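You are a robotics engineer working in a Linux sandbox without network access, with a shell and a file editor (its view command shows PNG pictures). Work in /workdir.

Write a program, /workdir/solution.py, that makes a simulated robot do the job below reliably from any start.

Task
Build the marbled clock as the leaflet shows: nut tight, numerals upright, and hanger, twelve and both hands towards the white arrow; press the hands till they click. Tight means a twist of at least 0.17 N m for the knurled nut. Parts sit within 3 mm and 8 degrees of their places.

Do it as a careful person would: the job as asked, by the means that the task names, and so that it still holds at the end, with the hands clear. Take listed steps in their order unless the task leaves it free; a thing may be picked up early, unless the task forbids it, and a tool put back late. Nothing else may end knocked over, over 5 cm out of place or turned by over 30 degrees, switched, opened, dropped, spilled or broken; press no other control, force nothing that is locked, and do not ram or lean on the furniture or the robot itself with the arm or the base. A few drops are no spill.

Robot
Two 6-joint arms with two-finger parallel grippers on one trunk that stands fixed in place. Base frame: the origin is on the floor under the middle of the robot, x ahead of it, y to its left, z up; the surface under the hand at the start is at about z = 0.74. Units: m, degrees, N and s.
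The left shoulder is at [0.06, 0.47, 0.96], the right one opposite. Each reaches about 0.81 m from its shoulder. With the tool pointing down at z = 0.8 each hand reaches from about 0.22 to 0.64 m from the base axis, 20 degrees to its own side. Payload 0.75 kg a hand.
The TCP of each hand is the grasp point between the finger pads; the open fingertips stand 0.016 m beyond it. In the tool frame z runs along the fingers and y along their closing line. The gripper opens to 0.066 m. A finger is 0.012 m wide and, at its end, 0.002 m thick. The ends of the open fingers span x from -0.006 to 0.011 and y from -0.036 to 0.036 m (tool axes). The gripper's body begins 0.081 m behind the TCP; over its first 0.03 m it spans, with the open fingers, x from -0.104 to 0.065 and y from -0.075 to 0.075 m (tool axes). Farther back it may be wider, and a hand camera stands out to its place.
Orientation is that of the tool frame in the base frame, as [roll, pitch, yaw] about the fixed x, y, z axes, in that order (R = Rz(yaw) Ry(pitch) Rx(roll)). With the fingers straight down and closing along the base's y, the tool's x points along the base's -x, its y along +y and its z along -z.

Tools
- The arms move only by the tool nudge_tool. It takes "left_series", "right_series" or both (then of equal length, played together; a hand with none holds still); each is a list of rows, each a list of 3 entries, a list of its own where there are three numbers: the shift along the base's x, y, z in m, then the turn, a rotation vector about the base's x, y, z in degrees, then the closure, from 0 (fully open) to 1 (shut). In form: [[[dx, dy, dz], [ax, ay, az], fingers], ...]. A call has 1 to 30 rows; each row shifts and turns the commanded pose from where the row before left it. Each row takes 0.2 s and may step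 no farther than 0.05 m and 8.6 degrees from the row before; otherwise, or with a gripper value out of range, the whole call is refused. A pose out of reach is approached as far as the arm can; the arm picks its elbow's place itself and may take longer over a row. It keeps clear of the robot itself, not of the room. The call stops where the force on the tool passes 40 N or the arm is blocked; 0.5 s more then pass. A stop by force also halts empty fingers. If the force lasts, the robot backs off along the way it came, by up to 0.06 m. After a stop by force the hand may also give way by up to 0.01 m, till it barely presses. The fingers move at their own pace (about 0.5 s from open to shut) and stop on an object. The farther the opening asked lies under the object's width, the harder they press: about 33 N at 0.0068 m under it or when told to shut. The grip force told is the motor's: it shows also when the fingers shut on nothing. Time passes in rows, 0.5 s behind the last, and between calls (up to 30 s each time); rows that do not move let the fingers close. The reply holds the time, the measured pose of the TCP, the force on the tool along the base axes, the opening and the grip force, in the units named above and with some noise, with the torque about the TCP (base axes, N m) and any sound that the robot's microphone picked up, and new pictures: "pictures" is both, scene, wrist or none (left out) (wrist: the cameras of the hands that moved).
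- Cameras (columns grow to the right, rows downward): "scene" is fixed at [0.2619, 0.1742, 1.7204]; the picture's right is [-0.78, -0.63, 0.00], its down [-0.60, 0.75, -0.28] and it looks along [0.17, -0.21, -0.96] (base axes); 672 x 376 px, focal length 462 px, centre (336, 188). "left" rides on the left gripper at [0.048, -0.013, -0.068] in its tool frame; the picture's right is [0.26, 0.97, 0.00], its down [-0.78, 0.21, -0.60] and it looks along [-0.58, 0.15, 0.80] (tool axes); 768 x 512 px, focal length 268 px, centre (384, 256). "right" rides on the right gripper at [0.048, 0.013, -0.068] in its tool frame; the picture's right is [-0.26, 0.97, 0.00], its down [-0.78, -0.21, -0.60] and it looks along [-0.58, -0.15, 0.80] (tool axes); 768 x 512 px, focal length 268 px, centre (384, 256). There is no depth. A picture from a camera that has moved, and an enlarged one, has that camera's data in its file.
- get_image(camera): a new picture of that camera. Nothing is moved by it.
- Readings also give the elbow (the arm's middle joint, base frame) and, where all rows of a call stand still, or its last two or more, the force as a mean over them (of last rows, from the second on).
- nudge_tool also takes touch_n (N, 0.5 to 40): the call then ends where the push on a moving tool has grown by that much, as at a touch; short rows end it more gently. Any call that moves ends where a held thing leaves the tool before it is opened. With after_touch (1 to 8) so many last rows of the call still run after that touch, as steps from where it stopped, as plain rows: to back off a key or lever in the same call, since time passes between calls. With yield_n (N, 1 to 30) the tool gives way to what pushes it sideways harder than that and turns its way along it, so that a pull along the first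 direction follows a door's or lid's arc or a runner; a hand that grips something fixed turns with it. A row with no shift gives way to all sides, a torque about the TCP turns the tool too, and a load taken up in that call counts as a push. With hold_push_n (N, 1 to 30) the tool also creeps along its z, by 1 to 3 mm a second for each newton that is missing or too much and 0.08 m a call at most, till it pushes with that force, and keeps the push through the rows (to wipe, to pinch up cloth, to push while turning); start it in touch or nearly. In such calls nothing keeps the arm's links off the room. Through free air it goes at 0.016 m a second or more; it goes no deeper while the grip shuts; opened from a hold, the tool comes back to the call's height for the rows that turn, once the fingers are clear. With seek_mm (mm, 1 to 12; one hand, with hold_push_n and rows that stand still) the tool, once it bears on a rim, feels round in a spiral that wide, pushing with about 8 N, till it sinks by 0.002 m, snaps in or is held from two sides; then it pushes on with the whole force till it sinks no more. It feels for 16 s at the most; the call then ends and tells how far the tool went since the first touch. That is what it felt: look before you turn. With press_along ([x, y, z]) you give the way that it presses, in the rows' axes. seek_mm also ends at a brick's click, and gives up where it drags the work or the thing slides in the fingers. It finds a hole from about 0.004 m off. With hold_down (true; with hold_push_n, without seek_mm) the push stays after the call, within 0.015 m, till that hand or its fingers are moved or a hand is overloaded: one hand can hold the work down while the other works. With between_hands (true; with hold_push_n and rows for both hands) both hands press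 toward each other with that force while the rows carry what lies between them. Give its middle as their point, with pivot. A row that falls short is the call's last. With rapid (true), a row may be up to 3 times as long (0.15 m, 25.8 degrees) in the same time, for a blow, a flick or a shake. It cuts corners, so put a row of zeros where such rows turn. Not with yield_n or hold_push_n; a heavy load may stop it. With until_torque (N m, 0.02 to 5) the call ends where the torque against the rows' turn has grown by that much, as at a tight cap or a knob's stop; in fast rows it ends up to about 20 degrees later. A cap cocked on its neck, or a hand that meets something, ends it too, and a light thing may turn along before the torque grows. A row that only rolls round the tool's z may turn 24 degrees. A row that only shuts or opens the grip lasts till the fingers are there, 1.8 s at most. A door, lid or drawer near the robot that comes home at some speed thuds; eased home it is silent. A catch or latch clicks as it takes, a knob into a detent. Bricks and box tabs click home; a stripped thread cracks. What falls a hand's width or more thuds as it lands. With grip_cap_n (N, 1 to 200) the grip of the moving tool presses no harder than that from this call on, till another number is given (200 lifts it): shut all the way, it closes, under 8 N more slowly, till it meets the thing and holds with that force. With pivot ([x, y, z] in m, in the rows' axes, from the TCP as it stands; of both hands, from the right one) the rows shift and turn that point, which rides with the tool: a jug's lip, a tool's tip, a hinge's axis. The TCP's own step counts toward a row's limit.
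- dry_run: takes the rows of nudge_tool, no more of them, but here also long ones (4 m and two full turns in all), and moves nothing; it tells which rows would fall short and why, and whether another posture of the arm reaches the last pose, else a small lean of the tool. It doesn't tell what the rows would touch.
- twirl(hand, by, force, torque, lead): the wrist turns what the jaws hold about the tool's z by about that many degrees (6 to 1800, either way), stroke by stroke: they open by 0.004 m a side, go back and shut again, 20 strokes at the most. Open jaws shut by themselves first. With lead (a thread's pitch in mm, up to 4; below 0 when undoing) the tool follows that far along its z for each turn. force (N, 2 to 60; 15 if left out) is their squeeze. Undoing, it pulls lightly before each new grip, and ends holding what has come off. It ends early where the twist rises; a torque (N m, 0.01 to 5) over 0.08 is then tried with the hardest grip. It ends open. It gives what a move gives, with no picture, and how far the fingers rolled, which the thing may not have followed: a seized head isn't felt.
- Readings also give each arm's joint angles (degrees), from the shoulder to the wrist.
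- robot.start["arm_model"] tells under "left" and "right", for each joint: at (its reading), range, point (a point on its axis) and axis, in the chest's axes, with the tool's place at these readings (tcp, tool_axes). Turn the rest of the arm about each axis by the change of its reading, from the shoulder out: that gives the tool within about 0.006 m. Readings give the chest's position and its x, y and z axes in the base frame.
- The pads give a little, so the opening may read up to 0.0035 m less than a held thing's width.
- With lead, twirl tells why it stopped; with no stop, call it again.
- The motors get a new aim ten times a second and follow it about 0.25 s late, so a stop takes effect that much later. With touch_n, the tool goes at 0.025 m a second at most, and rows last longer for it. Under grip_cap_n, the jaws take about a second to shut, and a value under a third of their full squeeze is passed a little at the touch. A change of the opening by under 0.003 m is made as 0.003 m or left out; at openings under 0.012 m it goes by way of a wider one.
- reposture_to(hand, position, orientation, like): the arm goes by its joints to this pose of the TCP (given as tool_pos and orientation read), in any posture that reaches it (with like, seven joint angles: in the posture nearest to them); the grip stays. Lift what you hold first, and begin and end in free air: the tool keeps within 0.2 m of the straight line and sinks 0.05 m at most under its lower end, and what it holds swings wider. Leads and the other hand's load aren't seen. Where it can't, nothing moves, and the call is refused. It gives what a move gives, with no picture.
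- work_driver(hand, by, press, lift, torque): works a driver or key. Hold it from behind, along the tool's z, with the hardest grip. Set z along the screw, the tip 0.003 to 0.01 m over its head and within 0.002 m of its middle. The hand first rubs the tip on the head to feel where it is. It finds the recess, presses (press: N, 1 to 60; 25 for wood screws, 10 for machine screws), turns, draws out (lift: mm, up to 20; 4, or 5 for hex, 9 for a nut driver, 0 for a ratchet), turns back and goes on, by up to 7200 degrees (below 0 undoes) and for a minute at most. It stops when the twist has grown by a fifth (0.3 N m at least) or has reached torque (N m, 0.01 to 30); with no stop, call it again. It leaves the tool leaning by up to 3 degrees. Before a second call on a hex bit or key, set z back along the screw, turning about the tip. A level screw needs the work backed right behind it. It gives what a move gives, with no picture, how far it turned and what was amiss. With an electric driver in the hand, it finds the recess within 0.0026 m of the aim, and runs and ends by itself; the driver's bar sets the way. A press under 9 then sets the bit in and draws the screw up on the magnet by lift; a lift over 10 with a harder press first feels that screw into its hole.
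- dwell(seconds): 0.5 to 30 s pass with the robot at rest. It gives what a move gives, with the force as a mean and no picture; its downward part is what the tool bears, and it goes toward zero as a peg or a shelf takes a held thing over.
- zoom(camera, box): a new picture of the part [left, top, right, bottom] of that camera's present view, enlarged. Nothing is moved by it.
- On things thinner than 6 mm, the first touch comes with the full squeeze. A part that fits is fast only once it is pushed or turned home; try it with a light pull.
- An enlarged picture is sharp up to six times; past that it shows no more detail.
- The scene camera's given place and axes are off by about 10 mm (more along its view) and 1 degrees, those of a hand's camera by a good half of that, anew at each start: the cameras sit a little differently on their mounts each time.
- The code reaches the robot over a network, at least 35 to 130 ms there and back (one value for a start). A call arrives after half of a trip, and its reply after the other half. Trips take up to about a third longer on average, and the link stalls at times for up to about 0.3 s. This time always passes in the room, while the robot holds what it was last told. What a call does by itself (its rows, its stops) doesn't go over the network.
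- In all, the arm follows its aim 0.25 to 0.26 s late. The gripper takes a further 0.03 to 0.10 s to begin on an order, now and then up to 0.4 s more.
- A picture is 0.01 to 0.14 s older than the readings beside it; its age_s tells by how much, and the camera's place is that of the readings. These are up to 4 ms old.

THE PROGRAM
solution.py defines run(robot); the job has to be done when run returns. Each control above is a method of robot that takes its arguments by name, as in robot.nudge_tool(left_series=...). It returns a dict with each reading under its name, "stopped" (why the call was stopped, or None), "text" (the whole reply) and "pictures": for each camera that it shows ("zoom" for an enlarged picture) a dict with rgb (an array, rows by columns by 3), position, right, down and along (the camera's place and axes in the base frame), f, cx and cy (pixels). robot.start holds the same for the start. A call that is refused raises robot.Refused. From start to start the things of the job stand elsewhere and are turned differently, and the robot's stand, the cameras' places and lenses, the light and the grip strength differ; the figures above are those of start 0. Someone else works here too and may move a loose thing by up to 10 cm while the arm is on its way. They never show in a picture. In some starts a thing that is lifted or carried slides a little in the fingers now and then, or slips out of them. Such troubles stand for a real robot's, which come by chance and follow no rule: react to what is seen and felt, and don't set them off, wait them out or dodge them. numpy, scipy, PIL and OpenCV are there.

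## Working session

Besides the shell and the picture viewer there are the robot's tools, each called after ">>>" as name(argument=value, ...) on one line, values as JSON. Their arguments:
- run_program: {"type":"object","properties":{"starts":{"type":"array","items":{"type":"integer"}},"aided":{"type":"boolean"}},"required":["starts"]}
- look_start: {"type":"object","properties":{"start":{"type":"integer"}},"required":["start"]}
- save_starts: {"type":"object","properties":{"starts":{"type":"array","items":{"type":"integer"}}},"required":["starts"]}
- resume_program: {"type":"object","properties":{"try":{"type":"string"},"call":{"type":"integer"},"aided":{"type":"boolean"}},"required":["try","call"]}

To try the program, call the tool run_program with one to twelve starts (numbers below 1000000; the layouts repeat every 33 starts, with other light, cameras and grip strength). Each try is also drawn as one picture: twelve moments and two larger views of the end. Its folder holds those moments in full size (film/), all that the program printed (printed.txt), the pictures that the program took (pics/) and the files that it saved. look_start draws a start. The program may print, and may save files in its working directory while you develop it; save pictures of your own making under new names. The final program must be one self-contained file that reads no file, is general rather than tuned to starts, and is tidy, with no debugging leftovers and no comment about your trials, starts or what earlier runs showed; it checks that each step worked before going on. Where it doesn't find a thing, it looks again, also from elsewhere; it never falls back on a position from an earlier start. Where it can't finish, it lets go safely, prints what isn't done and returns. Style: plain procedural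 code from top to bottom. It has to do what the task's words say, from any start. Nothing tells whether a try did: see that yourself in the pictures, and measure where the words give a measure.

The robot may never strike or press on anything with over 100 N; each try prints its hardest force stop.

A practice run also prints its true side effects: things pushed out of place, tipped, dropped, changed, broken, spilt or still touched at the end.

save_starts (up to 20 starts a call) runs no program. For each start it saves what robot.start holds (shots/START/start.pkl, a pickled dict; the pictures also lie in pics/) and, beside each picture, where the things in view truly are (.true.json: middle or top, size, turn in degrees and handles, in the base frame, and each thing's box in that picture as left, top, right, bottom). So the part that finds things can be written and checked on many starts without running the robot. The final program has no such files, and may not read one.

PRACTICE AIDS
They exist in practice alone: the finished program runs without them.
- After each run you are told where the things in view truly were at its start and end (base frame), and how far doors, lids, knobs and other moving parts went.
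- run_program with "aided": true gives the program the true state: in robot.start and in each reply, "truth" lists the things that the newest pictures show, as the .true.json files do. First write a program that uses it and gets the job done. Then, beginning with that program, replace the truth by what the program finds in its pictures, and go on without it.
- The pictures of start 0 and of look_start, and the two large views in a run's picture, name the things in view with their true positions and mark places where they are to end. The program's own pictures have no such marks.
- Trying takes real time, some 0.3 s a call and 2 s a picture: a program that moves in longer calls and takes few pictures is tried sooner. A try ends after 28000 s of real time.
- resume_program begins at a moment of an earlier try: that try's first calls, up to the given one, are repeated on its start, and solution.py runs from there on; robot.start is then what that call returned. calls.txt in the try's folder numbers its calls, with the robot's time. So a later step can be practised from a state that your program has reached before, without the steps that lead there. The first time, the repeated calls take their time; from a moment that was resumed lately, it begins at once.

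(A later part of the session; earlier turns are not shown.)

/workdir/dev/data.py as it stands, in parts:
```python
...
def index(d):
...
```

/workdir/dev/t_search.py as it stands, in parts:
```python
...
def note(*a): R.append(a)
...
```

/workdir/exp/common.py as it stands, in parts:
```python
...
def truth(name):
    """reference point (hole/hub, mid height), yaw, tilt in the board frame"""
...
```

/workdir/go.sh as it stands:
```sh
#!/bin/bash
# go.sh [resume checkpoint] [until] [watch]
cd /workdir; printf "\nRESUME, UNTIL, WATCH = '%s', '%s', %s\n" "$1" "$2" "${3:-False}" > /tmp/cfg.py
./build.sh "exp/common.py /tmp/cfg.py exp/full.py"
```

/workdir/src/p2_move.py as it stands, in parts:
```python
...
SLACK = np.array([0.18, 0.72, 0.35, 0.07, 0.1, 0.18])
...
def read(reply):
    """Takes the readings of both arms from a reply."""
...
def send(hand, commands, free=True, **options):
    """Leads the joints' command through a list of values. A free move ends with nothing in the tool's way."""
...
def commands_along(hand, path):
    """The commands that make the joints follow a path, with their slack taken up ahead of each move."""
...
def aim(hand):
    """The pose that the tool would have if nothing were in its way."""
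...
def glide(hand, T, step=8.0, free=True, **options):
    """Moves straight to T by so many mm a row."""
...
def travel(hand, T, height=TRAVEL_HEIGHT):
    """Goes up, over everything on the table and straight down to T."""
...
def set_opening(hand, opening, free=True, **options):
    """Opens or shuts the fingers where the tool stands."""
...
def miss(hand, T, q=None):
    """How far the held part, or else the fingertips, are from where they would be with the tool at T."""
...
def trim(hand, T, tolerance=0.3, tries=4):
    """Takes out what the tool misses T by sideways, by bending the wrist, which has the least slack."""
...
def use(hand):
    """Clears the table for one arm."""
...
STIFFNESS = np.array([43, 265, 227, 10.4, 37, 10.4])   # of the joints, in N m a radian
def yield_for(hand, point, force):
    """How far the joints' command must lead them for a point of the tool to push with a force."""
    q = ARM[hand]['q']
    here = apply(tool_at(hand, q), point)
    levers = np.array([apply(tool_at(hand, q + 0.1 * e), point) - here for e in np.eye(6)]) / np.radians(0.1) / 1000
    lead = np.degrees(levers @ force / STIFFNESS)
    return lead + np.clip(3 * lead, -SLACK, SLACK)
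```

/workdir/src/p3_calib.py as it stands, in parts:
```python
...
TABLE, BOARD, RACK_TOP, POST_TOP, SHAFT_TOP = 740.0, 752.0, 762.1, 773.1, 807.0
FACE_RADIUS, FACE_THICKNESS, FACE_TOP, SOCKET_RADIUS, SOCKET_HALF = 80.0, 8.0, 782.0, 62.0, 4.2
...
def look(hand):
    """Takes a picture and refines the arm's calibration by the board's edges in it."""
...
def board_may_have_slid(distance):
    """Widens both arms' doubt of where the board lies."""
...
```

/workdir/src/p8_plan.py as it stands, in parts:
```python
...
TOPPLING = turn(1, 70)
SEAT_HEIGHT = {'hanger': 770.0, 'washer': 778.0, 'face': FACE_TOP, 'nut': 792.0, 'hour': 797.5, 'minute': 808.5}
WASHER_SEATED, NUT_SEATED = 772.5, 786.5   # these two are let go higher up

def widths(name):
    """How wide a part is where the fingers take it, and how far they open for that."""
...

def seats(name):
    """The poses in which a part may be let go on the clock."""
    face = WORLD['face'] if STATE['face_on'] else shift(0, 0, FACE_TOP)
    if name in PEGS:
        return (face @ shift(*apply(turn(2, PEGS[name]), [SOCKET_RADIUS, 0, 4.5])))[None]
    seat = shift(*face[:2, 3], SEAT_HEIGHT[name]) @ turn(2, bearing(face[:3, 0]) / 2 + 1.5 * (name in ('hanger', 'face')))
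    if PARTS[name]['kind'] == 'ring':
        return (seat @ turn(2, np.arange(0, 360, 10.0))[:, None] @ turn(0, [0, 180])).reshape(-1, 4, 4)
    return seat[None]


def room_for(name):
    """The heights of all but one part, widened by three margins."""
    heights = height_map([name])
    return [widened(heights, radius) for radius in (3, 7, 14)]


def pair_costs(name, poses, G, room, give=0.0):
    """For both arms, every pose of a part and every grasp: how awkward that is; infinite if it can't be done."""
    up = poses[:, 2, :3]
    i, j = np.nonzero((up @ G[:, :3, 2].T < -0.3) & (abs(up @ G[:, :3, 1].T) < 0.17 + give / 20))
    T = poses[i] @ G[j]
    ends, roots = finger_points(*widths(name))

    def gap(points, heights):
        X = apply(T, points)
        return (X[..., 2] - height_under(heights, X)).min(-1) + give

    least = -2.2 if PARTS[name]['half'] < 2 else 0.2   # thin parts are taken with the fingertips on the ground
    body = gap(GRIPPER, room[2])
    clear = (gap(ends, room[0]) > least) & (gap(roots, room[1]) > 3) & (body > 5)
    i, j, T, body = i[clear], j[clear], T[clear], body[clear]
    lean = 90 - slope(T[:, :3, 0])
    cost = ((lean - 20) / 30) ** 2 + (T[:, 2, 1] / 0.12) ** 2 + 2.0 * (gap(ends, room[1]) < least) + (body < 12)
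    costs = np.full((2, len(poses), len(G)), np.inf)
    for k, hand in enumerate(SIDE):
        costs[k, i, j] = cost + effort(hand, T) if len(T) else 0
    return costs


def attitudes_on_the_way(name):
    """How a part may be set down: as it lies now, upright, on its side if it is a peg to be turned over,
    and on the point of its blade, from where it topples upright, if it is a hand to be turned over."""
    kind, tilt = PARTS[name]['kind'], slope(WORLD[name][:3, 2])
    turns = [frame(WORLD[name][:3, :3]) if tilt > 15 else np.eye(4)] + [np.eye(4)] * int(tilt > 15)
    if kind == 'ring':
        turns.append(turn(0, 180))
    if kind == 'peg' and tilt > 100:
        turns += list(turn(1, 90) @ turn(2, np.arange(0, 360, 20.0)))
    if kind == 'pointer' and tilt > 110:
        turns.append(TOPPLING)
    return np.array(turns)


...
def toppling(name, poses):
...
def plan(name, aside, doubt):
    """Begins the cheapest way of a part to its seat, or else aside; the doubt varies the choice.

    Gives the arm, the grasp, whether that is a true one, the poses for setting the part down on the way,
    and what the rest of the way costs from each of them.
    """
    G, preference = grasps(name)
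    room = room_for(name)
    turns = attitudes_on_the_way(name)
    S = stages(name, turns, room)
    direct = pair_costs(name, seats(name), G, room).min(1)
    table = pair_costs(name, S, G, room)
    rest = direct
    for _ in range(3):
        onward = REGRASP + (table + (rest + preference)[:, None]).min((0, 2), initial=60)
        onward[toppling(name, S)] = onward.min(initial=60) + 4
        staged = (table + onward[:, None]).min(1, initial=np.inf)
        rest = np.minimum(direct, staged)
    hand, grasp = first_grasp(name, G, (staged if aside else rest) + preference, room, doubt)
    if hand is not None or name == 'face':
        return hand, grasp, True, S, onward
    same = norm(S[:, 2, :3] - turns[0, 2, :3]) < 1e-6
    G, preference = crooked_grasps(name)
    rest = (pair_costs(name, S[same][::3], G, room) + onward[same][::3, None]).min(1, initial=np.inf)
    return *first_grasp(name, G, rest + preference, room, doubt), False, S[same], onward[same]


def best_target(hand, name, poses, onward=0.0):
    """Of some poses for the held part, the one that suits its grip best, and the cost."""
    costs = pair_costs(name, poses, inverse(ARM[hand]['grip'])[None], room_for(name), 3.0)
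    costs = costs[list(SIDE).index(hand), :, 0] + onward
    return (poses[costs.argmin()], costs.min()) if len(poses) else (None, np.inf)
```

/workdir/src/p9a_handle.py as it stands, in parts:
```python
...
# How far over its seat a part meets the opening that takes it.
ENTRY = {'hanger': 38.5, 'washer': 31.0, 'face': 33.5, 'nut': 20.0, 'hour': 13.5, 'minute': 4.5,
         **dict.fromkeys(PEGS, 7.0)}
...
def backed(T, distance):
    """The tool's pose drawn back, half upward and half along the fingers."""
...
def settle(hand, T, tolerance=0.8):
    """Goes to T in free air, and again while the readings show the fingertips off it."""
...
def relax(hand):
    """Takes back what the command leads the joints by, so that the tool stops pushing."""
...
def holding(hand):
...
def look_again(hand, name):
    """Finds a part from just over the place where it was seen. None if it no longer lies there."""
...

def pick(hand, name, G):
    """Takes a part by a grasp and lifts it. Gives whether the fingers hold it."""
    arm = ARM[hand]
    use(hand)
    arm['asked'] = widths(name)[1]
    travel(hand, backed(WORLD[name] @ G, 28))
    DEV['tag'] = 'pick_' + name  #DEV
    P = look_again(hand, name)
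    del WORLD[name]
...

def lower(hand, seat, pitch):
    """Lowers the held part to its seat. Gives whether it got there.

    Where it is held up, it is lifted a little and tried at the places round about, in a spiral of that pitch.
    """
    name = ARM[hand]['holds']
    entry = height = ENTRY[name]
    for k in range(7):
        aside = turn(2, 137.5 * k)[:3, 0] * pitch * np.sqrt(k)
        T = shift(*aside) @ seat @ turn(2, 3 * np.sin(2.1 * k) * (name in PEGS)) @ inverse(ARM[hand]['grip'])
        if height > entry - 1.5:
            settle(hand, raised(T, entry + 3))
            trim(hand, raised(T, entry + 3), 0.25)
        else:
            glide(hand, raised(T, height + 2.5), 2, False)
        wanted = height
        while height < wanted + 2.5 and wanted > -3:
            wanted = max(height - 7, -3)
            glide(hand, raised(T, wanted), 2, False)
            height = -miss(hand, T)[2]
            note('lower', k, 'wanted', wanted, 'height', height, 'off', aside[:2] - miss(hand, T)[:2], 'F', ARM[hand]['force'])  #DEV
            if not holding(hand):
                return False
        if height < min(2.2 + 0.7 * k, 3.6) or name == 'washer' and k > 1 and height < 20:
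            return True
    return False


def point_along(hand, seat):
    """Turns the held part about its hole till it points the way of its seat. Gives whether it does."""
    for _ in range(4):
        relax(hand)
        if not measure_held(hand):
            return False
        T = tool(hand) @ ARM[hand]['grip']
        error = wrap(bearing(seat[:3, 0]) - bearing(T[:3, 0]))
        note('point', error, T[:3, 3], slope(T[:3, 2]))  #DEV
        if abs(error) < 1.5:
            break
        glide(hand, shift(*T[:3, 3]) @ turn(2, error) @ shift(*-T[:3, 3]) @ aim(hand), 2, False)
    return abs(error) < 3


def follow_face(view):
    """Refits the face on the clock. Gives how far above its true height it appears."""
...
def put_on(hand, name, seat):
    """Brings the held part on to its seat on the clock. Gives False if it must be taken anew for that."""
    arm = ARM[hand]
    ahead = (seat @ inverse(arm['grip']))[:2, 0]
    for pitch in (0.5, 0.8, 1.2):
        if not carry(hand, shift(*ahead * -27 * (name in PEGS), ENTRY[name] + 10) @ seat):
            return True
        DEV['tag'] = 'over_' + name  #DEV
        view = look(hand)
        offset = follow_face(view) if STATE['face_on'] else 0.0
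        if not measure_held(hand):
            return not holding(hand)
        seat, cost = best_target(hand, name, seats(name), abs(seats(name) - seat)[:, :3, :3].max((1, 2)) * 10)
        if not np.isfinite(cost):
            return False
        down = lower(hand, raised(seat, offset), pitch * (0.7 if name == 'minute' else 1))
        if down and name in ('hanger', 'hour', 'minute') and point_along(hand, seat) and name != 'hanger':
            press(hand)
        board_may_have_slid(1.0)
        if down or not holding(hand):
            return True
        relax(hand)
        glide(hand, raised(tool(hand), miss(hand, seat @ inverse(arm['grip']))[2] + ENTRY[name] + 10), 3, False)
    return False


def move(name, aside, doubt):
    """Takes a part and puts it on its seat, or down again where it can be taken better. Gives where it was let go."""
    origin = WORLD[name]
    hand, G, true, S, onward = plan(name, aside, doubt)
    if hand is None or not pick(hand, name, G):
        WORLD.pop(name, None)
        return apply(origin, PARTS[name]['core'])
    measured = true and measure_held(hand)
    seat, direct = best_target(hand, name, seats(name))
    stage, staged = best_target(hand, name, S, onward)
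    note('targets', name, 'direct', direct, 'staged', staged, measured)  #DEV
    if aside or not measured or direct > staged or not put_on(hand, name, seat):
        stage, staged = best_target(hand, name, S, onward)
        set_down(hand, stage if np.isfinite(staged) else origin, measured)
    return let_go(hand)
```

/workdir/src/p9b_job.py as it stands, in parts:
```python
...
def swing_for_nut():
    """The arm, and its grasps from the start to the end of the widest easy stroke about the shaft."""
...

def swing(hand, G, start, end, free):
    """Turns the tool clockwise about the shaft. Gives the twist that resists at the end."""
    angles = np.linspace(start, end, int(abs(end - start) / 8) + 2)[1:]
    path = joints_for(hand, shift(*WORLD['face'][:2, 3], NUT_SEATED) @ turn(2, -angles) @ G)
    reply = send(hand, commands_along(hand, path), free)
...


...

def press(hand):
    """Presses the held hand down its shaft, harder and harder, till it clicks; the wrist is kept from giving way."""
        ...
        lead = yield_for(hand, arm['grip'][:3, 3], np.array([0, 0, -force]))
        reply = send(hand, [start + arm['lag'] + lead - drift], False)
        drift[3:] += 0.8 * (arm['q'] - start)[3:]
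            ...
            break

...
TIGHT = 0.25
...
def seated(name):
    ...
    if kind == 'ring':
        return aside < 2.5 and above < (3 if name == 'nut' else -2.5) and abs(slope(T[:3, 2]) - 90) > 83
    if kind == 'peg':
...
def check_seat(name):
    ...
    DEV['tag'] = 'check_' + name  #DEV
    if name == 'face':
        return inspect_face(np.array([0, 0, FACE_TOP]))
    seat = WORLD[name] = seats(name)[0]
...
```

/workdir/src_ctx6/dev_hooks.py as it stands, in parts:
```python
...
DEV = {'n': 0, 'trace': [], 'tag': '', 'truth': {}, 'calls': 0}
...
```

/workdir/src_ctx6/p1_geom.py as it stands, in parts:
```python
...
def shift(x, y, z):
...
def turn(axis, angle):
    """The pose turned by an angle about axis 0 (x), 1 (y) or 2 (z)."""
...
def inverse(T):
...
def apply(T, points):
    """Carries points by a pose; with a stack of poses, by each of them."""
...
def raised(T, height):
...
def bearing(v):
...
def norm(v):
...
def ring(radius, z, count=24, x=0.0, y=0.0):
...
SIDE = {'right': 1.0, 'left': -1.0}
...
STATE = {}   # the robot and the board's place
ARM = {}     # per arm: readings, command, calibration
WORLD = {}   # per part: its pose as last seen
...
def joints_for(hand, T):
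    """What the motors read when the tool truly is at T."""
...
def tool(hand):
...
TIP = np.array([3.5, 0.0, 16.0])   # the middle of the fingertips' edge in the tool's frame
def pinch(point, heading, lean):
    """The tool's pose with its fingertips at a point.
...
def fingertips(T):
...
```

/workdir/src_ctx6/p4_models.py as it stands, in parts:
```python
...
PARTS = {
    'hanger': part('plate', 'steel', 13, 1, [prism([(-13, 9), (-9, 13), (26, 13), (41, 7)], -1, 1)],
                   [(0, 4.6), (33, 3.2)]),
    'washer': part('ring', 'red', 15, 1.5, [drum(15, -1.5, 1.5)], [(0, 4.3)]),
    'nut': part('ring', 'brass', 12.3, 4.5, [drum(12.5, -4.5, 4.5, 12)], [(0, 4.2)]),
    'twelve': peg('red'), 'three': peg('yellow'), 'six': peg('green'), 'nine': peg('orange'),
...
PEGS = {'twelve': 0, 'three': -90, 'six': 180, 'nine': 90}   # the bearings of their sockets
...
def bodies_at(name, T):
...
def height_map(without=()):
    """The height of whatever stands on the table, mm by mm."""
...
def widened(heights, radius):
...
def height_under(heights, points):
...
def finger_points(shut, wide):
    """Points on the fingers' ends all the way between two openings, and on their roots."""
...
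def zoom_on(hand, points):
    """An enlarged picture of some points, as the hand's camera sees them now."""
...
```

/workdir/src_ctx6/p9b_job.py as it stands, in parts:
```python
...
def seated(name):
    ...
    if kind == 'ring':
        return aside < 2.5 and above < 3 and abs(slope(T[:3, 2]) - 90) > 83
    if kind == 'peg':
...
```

```bash
cd /workdir && python3 - <<'EOF'
def sub(path, old, new, count=1):
    s = open(path).read()
    assert s.count(old) >= 1, (path, old)
    open(path, 'w').write(s.replace(old, new, count))
def between(path, a, b, new):
    s = open(path).read()
    open(path, 'w').write(s[:s.index(a)] + new + (s[s.index(b):] if b else ''))

# --- landings
between('src/p9a_handle.py', 'def lower(', 'def point_along(', '''def lower(hand, seat, pitch):
    """Lowers the held part to its seat. Gives whether it got there.

    Where it is held up, it is lifted a little and tried at the places round about, in a spiral of that pitch.
    """
    name = ARM[hand]['holds']
    entry = height = ENTRY[name]
    for k in range(7):
        aside = turn(2, 137.5 * k)[:3, 0] * pitch * np.sqrt(k)
        T = shift(*aside) @ seat @ turn(2, 3 * np.sin(2.1 * k) * (name in PEGS)) @ inverse(ARM[hand]['grip'])
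        if height > entry - 1.5:
            settle(hand, raised(T, entry + 8), 2.0)
            glide(hand, raised(T, entry + 3.5), 2)
            trim(hand, raised(T, entry + 3.5), 0.25)
            wanted = entry - 3.5
            goal = raised(aim(hand), wanted + miss(hand, T)[2])
        else:
            glide(hand, raised(T, height + 2.5), 2, False)
            wanted = max(height - 4.5, -3)
            goal = raised(T, wanted)
        while True:
            glide(hand, goal, 2, False)
            height = -miss(hand, T)[2]
            note('lower', k, 'wanted', wanted, 'height', height, 'off', aside[:2] - miss(hand, T)[:2], 'F', ARM[hand]['force'])  #DEV
            if not holding(hand):
                return False
            if height > wanted + 2.7 or wanted <= -3 or height < 1:
                break
            wanted = max(height - 5.5, -3)
            goal = raised(T, wanted)
        if height < min(2.6 + 0.5 * k, 3.6) or name == 'washer' and k > 2 and height < 20:
            return True
    return False


''')
sub('src/p9a_handle.py', "ENTRY[name] + 10) @ seat)", "ENTRY[name] + 14) @ seat)")
sub('src/p9a_handle.py', "ENTRY = {'hanger': 38.5,", "ENTRY = {'hanger': 35.0,")
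between('src/p9a_handle.py', 'def pick(', "    if name == 'face':\n        settle", '''def approach(hand, name, G):
    """Brings the open fingers near a grasp and looks at the part again. Gives its pose, None if it has gone."""
    use(hand)
    ARM[hand]['asked'] = widths(name)[1]
    travel(hand, backed(WORLD[name] @ G, 28))
    DEV['tag'] = 'pick_' + name  #DEV
    P = look_again(hand, name)
    del WORLD[name]
    return P


def drag(name, doubt):
    """Slides a part that can't be taken towards open ground, under the shut fingertips. Gives where it went."""
    place = apply(WORLD[name], PARTS[name]['core'])
    hand, G, way = plan_drag(name, doubt)
    P = approach(hand, name, G) if hand else WORLD.pop(name)
    if hand is None or P is None:
        return place
    set_opening(hand, 0, grip_cap_n=200)
    settle(hand, raised(P @ G, 6))
    glide(hand, raised(P @ G, -5), 2, False)
    note('drag', name, way, 'height', -miss(hand, P @ G)[2], ARM[hand]['force'])  #DEV
    glide(hand, shift(*way) @ aim(hand), 3, False)
    glide(hand, raised(aim(hand), 25), 4)
    board_may_have_slid(2.0)
    return place + 0.7 * way


def pick(hand, name, G):
    """Takes a part by a grasp and lifts it. Gives whether the fingers hold it."""
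    arm = ARM[hand]
    P = approach(hand, name, G)
    if P is None:
        return False
    T = P @ G
''')
sub('src/p9a_handle.py', '''    if hand is None or not pick(hand, name, G):
        WORLD.pop(name, None)
        return''', '''    if hand is None:
        return drag(name, doubt)
    if not pick(hand, name, G):
        return''')

# --- planning
sub('src/p8_plan.py', "SEAT_HEIGHT = {'hanger': 770.0, 'washer': 778.0, 'face': FACE_TOP, 'nut': 792.0, 'hour': 797.5, 'minute': 808.5}\nWASHER_SEATED, NUT_SEATED = 772.5, 786.5   # these two are let go higher up",
 "SEAT_HEIGHT = {'hanger': 770.0, 'washer': 772.5, 'face': FACE_TOP, 'nut': 792.0, 'hour': 797.5, 'minute': 808.5}\nNUT_SEATED = 786.5\nLET_GO_ABOVE = {'hanger': 3.5, 'washer': 5.5}   # the fingertips reach below these thin parts")
sub('src/p8_plan.py', '''def room_for(name):''', '''def places(name):
    """The poses in which a part may be let go on the clock."""
    return raised(seats(name), LET_GO_ABOVE.get(name, 0))


def room_for(name):''')
sub('src/p8_plan.py', '''def seats(name):
    """The poses in which a part may be let go on the clock."""''', '''def seats(name):
    """The poses that a part may have on the clock."""''')
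sub('src/p8_plan.py', "direct = pair_costs(name, seats(name), G, room)", "direct = pair_costs(name, places(name), G, room)")
sub('src/p9a_handle.py', "best_target(hand, name, seats(name), abs(seats(name) - seat)", "best_target(hand, name, places(name), abs(places(name) - seat)")
sub('src/p9a_handle.py', "best_target(hand, name, seats(name))", "best_target(hand, name, places(name))")
sub('exp/common.py', "best_target(hand, name, seats(name))", "best_target(hand, name, places(name))")
sub('exp/common.py', "best_target(hand, name, seats(name), abs(seats(name) - seat)", "best_target(hand, name, places(name), abs(places(name) - seat)")
sub('src/p9b_job.py', "above < (3 if name == 'nut' else -2.5)", "above < 3")
sub('src/p8_plan.py', "def pair_costs(name, poses, G, room, give=0.0):", "def pair_costs(name, poses, G, room, give=0.0, shut=False):")
sub('src/p8_plan.py', "    i, j = np.nonzero((up @ G[:, :3, 2].T < -0.3) & (abs(up @ G[:, :3, 1].T) < 0.17 + give / 20))",
  "    askew = abs(up @ G[:, :3, 1].T) * np.where(toppling(name, poses), 0.4, 1)[:, None]\n    i, j = np.nonzero((up @ G[:, :3, 2].T < -0.3) & (askew < 0.17 + give / 20))")
sub('src/p8_plan.py', "finger_points(*widths(name))", "finger_points(*((0, 0) if shut else widths(name)))")
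sub('src/p8_plan.py', "    i, j, T, body = i[clear], j[clear], T[clear], body[clear]\n", "    i, j, T, body = i[clear], j[clear], T[clear], body[clear]\n")
sub('src/p8_plan.py', "(T[:, 2, 1] / 0.12) ** 2", "(askew[i, j] / 0.12) ** 2")
sub('src/p8_plan.py', "    if kind == 'pointer' and tilt > 110:", "    if kind == 'pointer' and tilt > 60:")
sub('src/p8_plan.py', "    same = norm(S[:, 2, :3] - turns[0, 2, :3]) < 1e-6\n", "    same = (norm(S[:, 2, :3] - turns[0, 2, :3]) < 1e-6) | toppling(name, S)\n")
sub('src/p8_plan.py', '''def best_target(''', '''def plan_drag(name, doubt):
    """The arm, its pose on top of a part and the way for dragging that clear of edges and nearer to the arm."""
    P, heights = WORLD[name], height_map([name])
    top = np.r_[apply(P, PARTS[name]['core'])[:2], bodies_at(name, P)[0][:, 2].max()]
    corners = np.vstack(bodies_at(name, P))
    ways = np.vstack([ring(length, 0, 16) for length in (20, 45)])
    ground = height_under(heights, top + ways)
    on_the_way = height_under(heights, corners + ways[:, None, None] * np.linspace(0.4, 1, 4)[:, None, None])
    crowded = sum(height_under(widened(heights, radius), top + ways) > ground + 2 for radius in (12, 18, 24, 30))
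    cost = 40 * (on_the_way > corners[:, 2].min() + 3).mean((1, 2)) + crowded + 4 * (ground < min(BOARD, top[2] - 17))
    heading, lean = (a.ravel() for a in np.meshgrid(np.arange(0, 360, 10.0), np.arange(10, 56, 5.0)))
    G = inverse(P) @ pinch(top, heading, lean) @ shift(5, 0, 0)
    costs = pair_costs(name, shift(*np.vstack([[0, 0, 0], ways]).T) @ P, G, room_for(name), 3.0, shut=True)
    total = costs[:, :1] + costs[:, 1:] + (cost + 3 * doubt * STATE['random'].random(len(ways)))[:, None]
    k, i, j = np.unravel_index(total.argmin(), total.shape)
    note('plan drag', name, list(SIDE)[k], total.min(), cost[i], ways[i], heading[j], lean[j])  #DEV
    return list(SIDE)[k] if np.isfinite(total.min()) else None, G[j], ways[i]


def best_target(''')

# --- nut
sub('src/p2_move.py', '''    lead = np.degrees(levers @ force / STIFFNESS)
    return lead + np.clip(3 * lead, -SLACK, SLACK)''', '''    return np.degrees(levers @ force / STIFFNESS)''')
sub('src/p9b_job.py', "[start + arm['lag'] + lead - drift]", "[start + arm['lag'] + lead + np.clip(3 * lead, -SLACK, SLACK) - drift]")
between('src/p9b_job.py', 'def swing(', 'def press(', '''def swing(hand, G, start, end, free, lead=0.0):
    """Turns the tool clockwise about the shaft. Gives the twist that resists at the end."""
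    angles = np.linspace(start, end, int(abs(end - start) / 8) + 2)[1:]
    path = joints_for(hand, shift(*WORLD['face'][:2, 3], NUT_SEATED) @ turn(2, -angles) @ G) + lead
    reply = send(hand, commands_along(hand, path), free)
    axis = ARM[hand]['read'][:3, 2]
    return np.dot(reply[hand + '_torque'], axis) / axis[2]


def rehearse_stroke(hand, G, sweep):
    """Swings the open fingers through a stroke. Gives how the joints trail their command, as parabolas of the angle."""
    arm, angles, lags = ARM[hand], np.arange(0, sweep + 1, 15), []
    settle(hand, shift(*WORLD['face'][:2, 3], NUT_SEATED) @ G)
    for start, end in zip(angles, angles[1:]):
        swing(hand, G, start, end, True)
        lags.append(arm['command'] - arm['slack'] - arm['q'])
    swing(hand, G, sweep, 0, True)
    note('lags', np.array(lags).T)  #DEV
    return np.polyfit(angles[1:], lags, 2)


def tighten_nut():
    """Screws the nut down stroke by stroke till its twist has risen twice to TIGHT. Gives whether it has.

    A light push down keeps the movement from rocking in its cradle, which would let the face wander.
    """
    hand, G, sweep = swing_for_nut()
    arm = ARM[hand]
    use(hand)
    arm['asked'] = widths('nut')[1]
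    travel(hand, raised(shift(*WORLD['face'][:2, 3], NUT_SEATED) @ G, 30))
    DEV['tag'] = 'screw'  #DEV
    G = raised(G, follow_face(look(hand)))
    lags = rehearse_stroke(hand, raised(G, 8), sweep)
    idle, turned, risen, above = [], 0, 0, min(WORLD['nut'][2, 3] - NUT_SEATED, 5.5)
    while risen < 2 and turned < 8 * 360:
        grasp = raised(G, max(0.7, above - turned / 400))
        settle(hand, shift(*WORLD['face'][:2, 3], NUT_SEATED) @ grasp)
        set_opening(hand, 0, False, grip_cap_n=200)
        if not 19 < arm['opening'] < 27:
            break
        angles, twists, rises = [0], [], [0]
        while angles[-1] < sweep and rises[-1] < TIGHT:
            angles.append(min(angles[-1] + (5 if rises[-1] > 0.08 or risen else 15), sweep))
            lead = np.polyval(lags, angles[-1]) - arm['lag'] + yield_for(hand, TIP, np.array([0, 0, -6]))
            twists.append(swing(hand, grasp, angles[-2], angles[-1], False, lead))
            friction = [np.interp(angles[-1], *stroke) for stroke in idle[-5:]] or [0.2]
            rises.append(twists[-1] - np.median(friction))
        note('stroke', turned, 'twists', np.array(twists), 'rise', rises[-1], 'tips', fingertips(tool(hand)), 'opening', arm['opening'])  #DEV
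        risen = risen + 1 if rises[-1] >= TIGHT or np.median(rises) > 0.8 * TIGHT else 0
        if np.median(rises) < 0.1:
            idle.append((angles[1:], twists))
        turned += angles[-1]
        relax(hand)
        set_opening(hand, widths('nut')[1], False)
        swing(hand, raised(grasp, 2), angles[-1], 0, True)
        if DEV.get('watch'): zoom_on(hand, ring(30, 786)); note('truth', *[(truth(n)[0].round(), truth(n)[1]) for n in ('nut', 'face', 'movement', 'hanger')])  #DEV
    set_opening(hand, widths('nut')[1], False)
    glide(hand, raised(aim(hand), 30))
    board_may_have_slid(2.0)
    return risen == 2


''')
EOF
./go.sh /workdir/runs/038_start3/cp_nut.pkl tight True
```

```text
(no output)
```

>>> resume_program(try="038_start3", call=309, aided=true)

```text
start 3: the program ran to its end; ended at 812 s after 324 calls; force stops 0; side effects: none; picture: runs/040_start3/film.png
truly, at the start (base frame, m): clock hanger middle [0.555, -0.085, 0.761], turned -90.0 degrees; rubber washer middle [0.555, -0.15, 0.761], turned 90.0 degrees; marbled clock face middle [0.45, 0.255, 0.786], turned -65.0 degrees; numeral twelve peg middle [0.563, 0.052, 0.76], turned 19.0 degrees; numeral three peg middle [0.564, 0.126, 0.76], turned 31.0 degrees; numeral six peg middle [0.594, -0.026, 0.76], turned -48.0 degrees; numeral nine peg middle [0.502, -0.158, 0.76], turned 88.0 degrees; knurled nut middle [0.363, 0.023, 0.756], turned 11.0 degrees; hour hand middle [0.305, -0.003, 0.756], turned 176.0 degrees; minute hand middle [0.308, 0.08, 0.757], turned -129.0 degrees; clock movement middle [0.45, 0.05, 0.78], turned -90.0 degrees; thin pin middle [0.336, 0.435, 0.774], turned 90.0 degrees; green lesson board middle [0.45, 0.05, 0.761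], turned -90.0 degrees; thick pin middle [0.374, 0.435, 0.774], turned 90.0 degrees; thick pin middle [0.415, 0.436, 0.774], turned 90.0 degrees; folded paint shirt middle [0.43, -0.385, 0.771], turned -89.0 degrees
truly, at the end (base frame, m): marbled clock face middle [0.45, 0.049, 0.778], turned -96.0 degrees; numeral twelve peg middle [0.563, 0.052, 0.76], turned 19.0 degrees; numeral three peg middle [0.564, 0.126, 0.76], turned 31.0 degrees; knurled nut middle [0.45, 0.05, 0.786], turned 156.0 degrees; hour hand middle [0.305, -0.003, 0.756], turned 176.0 degrees; minute hand middle [0.308, 0.08, 0.757], turned -129.0 degrees; thin pin middle [0.416, 0.475, 0.774], turned 90.0 degrees; thin pin middle [0.455, 0.476, 0.774], turned 90.0 degrees; thin pin middle [0.336, 0.435, 0.774], turned 90.0 degrees; thick pin middle [0.335, 0.474, 0.774], turned 90.0 degrees; thick pin middle [0.374, 0.435, 0.774], turned 90.0 degrees; thick pin middle [0.415, 0.436, 0.774], turned 90.0 degrees; guide peg middle [0.374, 0.475, 0.765], turned 90.0 degrees; pin block middle [0.395, 0.455, 0.753], turned -90.0 degrees; folded paint shirt middle [0.43, -0.385, 0.771], turned -89.0 degrees; clamp knob middle [0.535, 0.455, 0.749], turned 90.0 degrees
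```

```bash
cd /workdir; cat > dev/strokes.sh <<'EOF'
r=$(ls /workdir/runs | tail -1); echo $r; grep -E 'truth|stroke' /workdir/runs/$r/notes.txt | sed 's/array//g; s/np.float64//g; s/  */ /g; s/twists.*rise/rise/; s/opening.*//; s/[()]//g; s/\.,/,/g; s/\.\]/]/g; s/\[ /[/g;s/\.0\b//g' | paste - - | awk '{$1="";$2="";print}' | cut -c1-200
EOF
sh dev/strokes.sh; grep -A6 lags runs/$(ls runs | tail -1)/notes.txt | head -6
```

```text
040_start3
  0 rise -0.09 tips [-2.16 -2.16 791.49] 497.1 truth [0, 0, 792], 95 [0, 0, 778], 0 [0, 0, 780], -1 [0, -1, 770], 1
  150 rise -0.01 tips [-1.18 -1.86 790.56] 517.6 truth [0, 0, 792], -53 [1, -1, 778], 0 [0, 0, 780], -1 [0, -1, 770], 1
  300 rise 0 tips [-0.97 -0.78 790.16] 537.6 truth [0, 0, 791], 172 [1, -1, 778], -1 [0, 0, 780], -1 [0, -1, 770], 1
  450 rise 0.03 tips [-1.64 -1.2 790.01] 558.2 truth [0, 0, 791], 37 [0, 0, 778], 0 [0, 0, 780], 0 [0, -1, 770], 1
  600 rise -0.05 tips [-0.96 -0.24 788.27] 576.4 truth [0, 0, 790], -98 [0, 0, 778], -1 [0, 0, 780], -1 [0, -1, 770], 1
  750 rise 0.01 tips [-0.42 -0.39 788.84] 596.9 truth [0, 0, 790], 127 [0, 0, 778], -2 [0, 0, 780], -1 [0, -1, 770], 1
  900 rise 0 tips [-0.57 -1.27 789.46] 617.3 truth [1, -1, 790], -8 [1, -1, 778], -2 [1, -1, 780], 0 [0, -1, 770], 1
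  1050 rise 0.07 tips [-1.17 -0.81 787.58] 637.2 truth [0, 0, 789], -143 [0, 0, 778], -3 [0, 0, 780], -1 [0, -1, 770], 1
  1200 rise -0 tips [-1.57 -0.86 787.09] 655.3 truth [0, 0, 789], 82 [0, 0, 778], -2 [0, 0, 780], 0 [0, -1, 770], 1
  1350 rise -0.03 tips [-1.23 -0.59 786.64] 675.8 truth [0, 0, 789], -53 [0, 0, 778], -3 [0, 0, 780], 0 [0, -1, 770], 1
  1500 rise 0.03 tips [-1.3 -1.41 786.66] 695.4 truth [0, 0, 788], 172 [1, -1, 778], -3 [0, 0, 780], -1 [0, -1, 770], 1
  1650 rise 0.01 tips [-1.23 -1.21 786.47] 715.9 truth [1, 0, 788], 37 [1, 0, 778], -3 [1, 0, 780], 0 [0, -1, 770], 1
  1800 rise -0.08 tips [-1.02 -0.67 785.38] 736.3 truth [0, 0, 787], -99 [1, 0, 778], -3 [0, 0, 780], 0 [0, -1, 770], 1
  1950 rise -0.04 tips [-1.67 -2.27 786.38] 756.9 truth [0, 0, 787], 127 [0, -1, 778], -4 [0, 0, 780], -1 [0, -1, 770], 1
  2100 rise 0.04 tips [-0.58 -0.09 784.97] 776.2 truth [0, 0, 787], -8 [0, 0, 778], -5 [0, 0, 780], 0 [0, -1, 770], 1
  2250 rise 0.28 tips [-0.39 -1.98 786.33] 794.1 truth [0, 0, 786], -112 [0, -1, 778], -6 [0, 0, 780], -1 [0, -1, 770], 1
  2370 rise 0.29 tips [1.52 0.06 785.65] 799.4 truth [0, 0, 786], -114 [0, -1, 778], -6 [0, 0, 780], -1 [0, -1, 770], 1
 476.7 lags [[-0.13 -0.07 -0.08 -0.16 -0.12 -0.14 -0.06 -0.09 -0.18 -0.13]
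 [-1.61 -1.61 -1.42 -1.29 -1.55 -1.37 -1.22 -1.36 -1.36 -1.42]
 [-0.66 -0.37 -0.68 -0.79 -0.39 -0.51 -0.76 -0.55 -0.62 -0.38]
 [ 0.18 -0.01  0.31  0.38  0.37  0.28  0.49  0.24  0.42  0.16]
 [ 0.18 -0.26  0.16  0.12 -0.1   0.01  0.15  0.04  0.07 -0.14]
 [-0.54 -0.43 -0.38 -0.51 -0.45 -0.32 -0.35 -0.21 -0.45 -0.23]]
```

```bash
cd /workdir && cat > dev/ed.py <<'EOF'
def sub(path, old, new, count=1):
    path = '/workdir/' + path
    s = open(path).read()
    assert s.count(old) >= 1, (path, old)
    open(path, 'w').write(s.replace(old, new, count))
def between(path, a, b, new):
    path = '/workdir/' + path
    s = open(path).read()
    open(path, 'w').write(s[:s.index(a)] + new + (s[s.index(b):] if b else ''))
EOF
python3 - <<'EOF'
exec(open('/workdir/dev/ed.py').read())
between('src/p9b_job.py', 'def swing(', 'def press(', '''def about_shaft(G, angle):
    """The tool's pose for a grasp of the nut, turned clockwise by an angle."""
    return shift(*WORLD['face'][:2, 3], NUT_SEATED) @ turn(2, -angle) @ G


def swing(hand, G, start, end, free):
    """Turns the tool about the shaft. Gives the twist that resists at the end."""
    path = joints_for(hand, about_shaft(G, np.linspace(start, end, int(abs(end - start) / 8) + 2)[1:]))
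    reply = send(hand, commands_along(hand, path), free)
    axis = ARM[hand]['read'][:3, 2]
    return np.dot(reply[hand + '_torque'], axis) / axis[2]


def straighten_face(hand, G):
    """Looks whether the face has wandered, and turns it back under the open fingertips; the hanger follows it."""
    for _ in range(3):
        glide(hand, about_shaft(raised(G, 32), 0))
        follow_face(look(hand))
        error = bearing(WORLD['face'][:3, 0]) - CREEP
        if DEV.get('watch'): note('straighten', error, *[truth(n)[1] for n in ('face', 'movement', 'hanger')])  #DEV
        if abs(error) < 2:
            return
        start = max(0, -error)
        settle(hand, about_shaft(raised(G, 3), start), 1.2)
        glide(hand, about_shaft(raised(G, -8), start), 2, False)
        swing(hand, raised(G, -8), start, start + error, False)
        glide(hand, raised(aim(hand), 12), 3, False)


def tighten_nut():
    """Screws the nut down stroke by stroke till its twist has risen twice to TIGHT. Gives whether it has."""
    hand, G, sweep = swing_for_nut()
    arm = ARM[hand]
    use(hand)
    arm['asked'] = widths('nut')[1]
    travel(hand, about_shaft(raised(G, 30), 0))
    DEV['tag'] = 'screw'  #DEV
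    G = raised(G, follow_face(look(hand)))
    idle, turned, risen, above = [], 0, 0, min(WORLD['nut'][2, 3] - NUT_SEATED, 5.5)
    while risen < 2 and turned < 8 * 360:
        if not risen and (above - turned / 360 < 1.5 or turned % 600 < sweep):
            straighten_face(hand, G)
        grasp = raised(G, max(0.7, above - turned / 400))
        settle(hand, about_shaft(grasp, 0))
        set_opening(hand, 0, False, grip_cap_n=200)
        if not 19 < arm['opening'] < 27:
            break
        angles, twists, rises = [0], [], [0]
        while angles[-1] < sweep and rises[-1] < TIGHT:
            angles.append(min(angles[-1] + (5 if rises[-1] > 0.08 or risen else 15), sweep))
            twists.append(swing(hand, grasp, angles[-2], angles[-1], False))
            friction = [np.interp(angles[-1], *stroke) for stroke in idle[-5:]] or [0.2]
            rises.append(twists[-1] - np.median(friction))
        note('stroke', turned, 'twists', np.array(twists), 'rise', rises[-1], 'tips', fingertips(tool(hand)), 'opening', arm['opening'])  #DEV
        risen = risen + 1 if rises[-1] >= TIGHT or np.median(rises) > 0.8 * TIGHT else 0
        if np.median(rises) < 0.1:
            idle.append((angles[1:], twists))
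        turned += angles[-1]
        relax(hand)
        set_opening(hand, widths('nut')[1], False)
        swing(hand, raised(grasp, 2), angles[-1], 0, True)
    set_opening(hand, widths('nut')[1], False)
    glide(hand, raised(aim(hand), 30))
    board_may_have_slid(2.0)
    return risen == 2


''')
sub('src/p8_plan.py', "+ 1.5 * (name in ('hanger', 'face')))", "+ CREEP * (name in ('hanger', 'face')))")
sub('src/p8_plan.py', "NUT_SEATED = 786.5\n", "NUT_SEATED = 786.5\nCREEP = 1.5   # how far the last turn of the nut takes the face and the hanger with it\n")
EOF
./go.sh "" "" True
```

```text
(no output)
```

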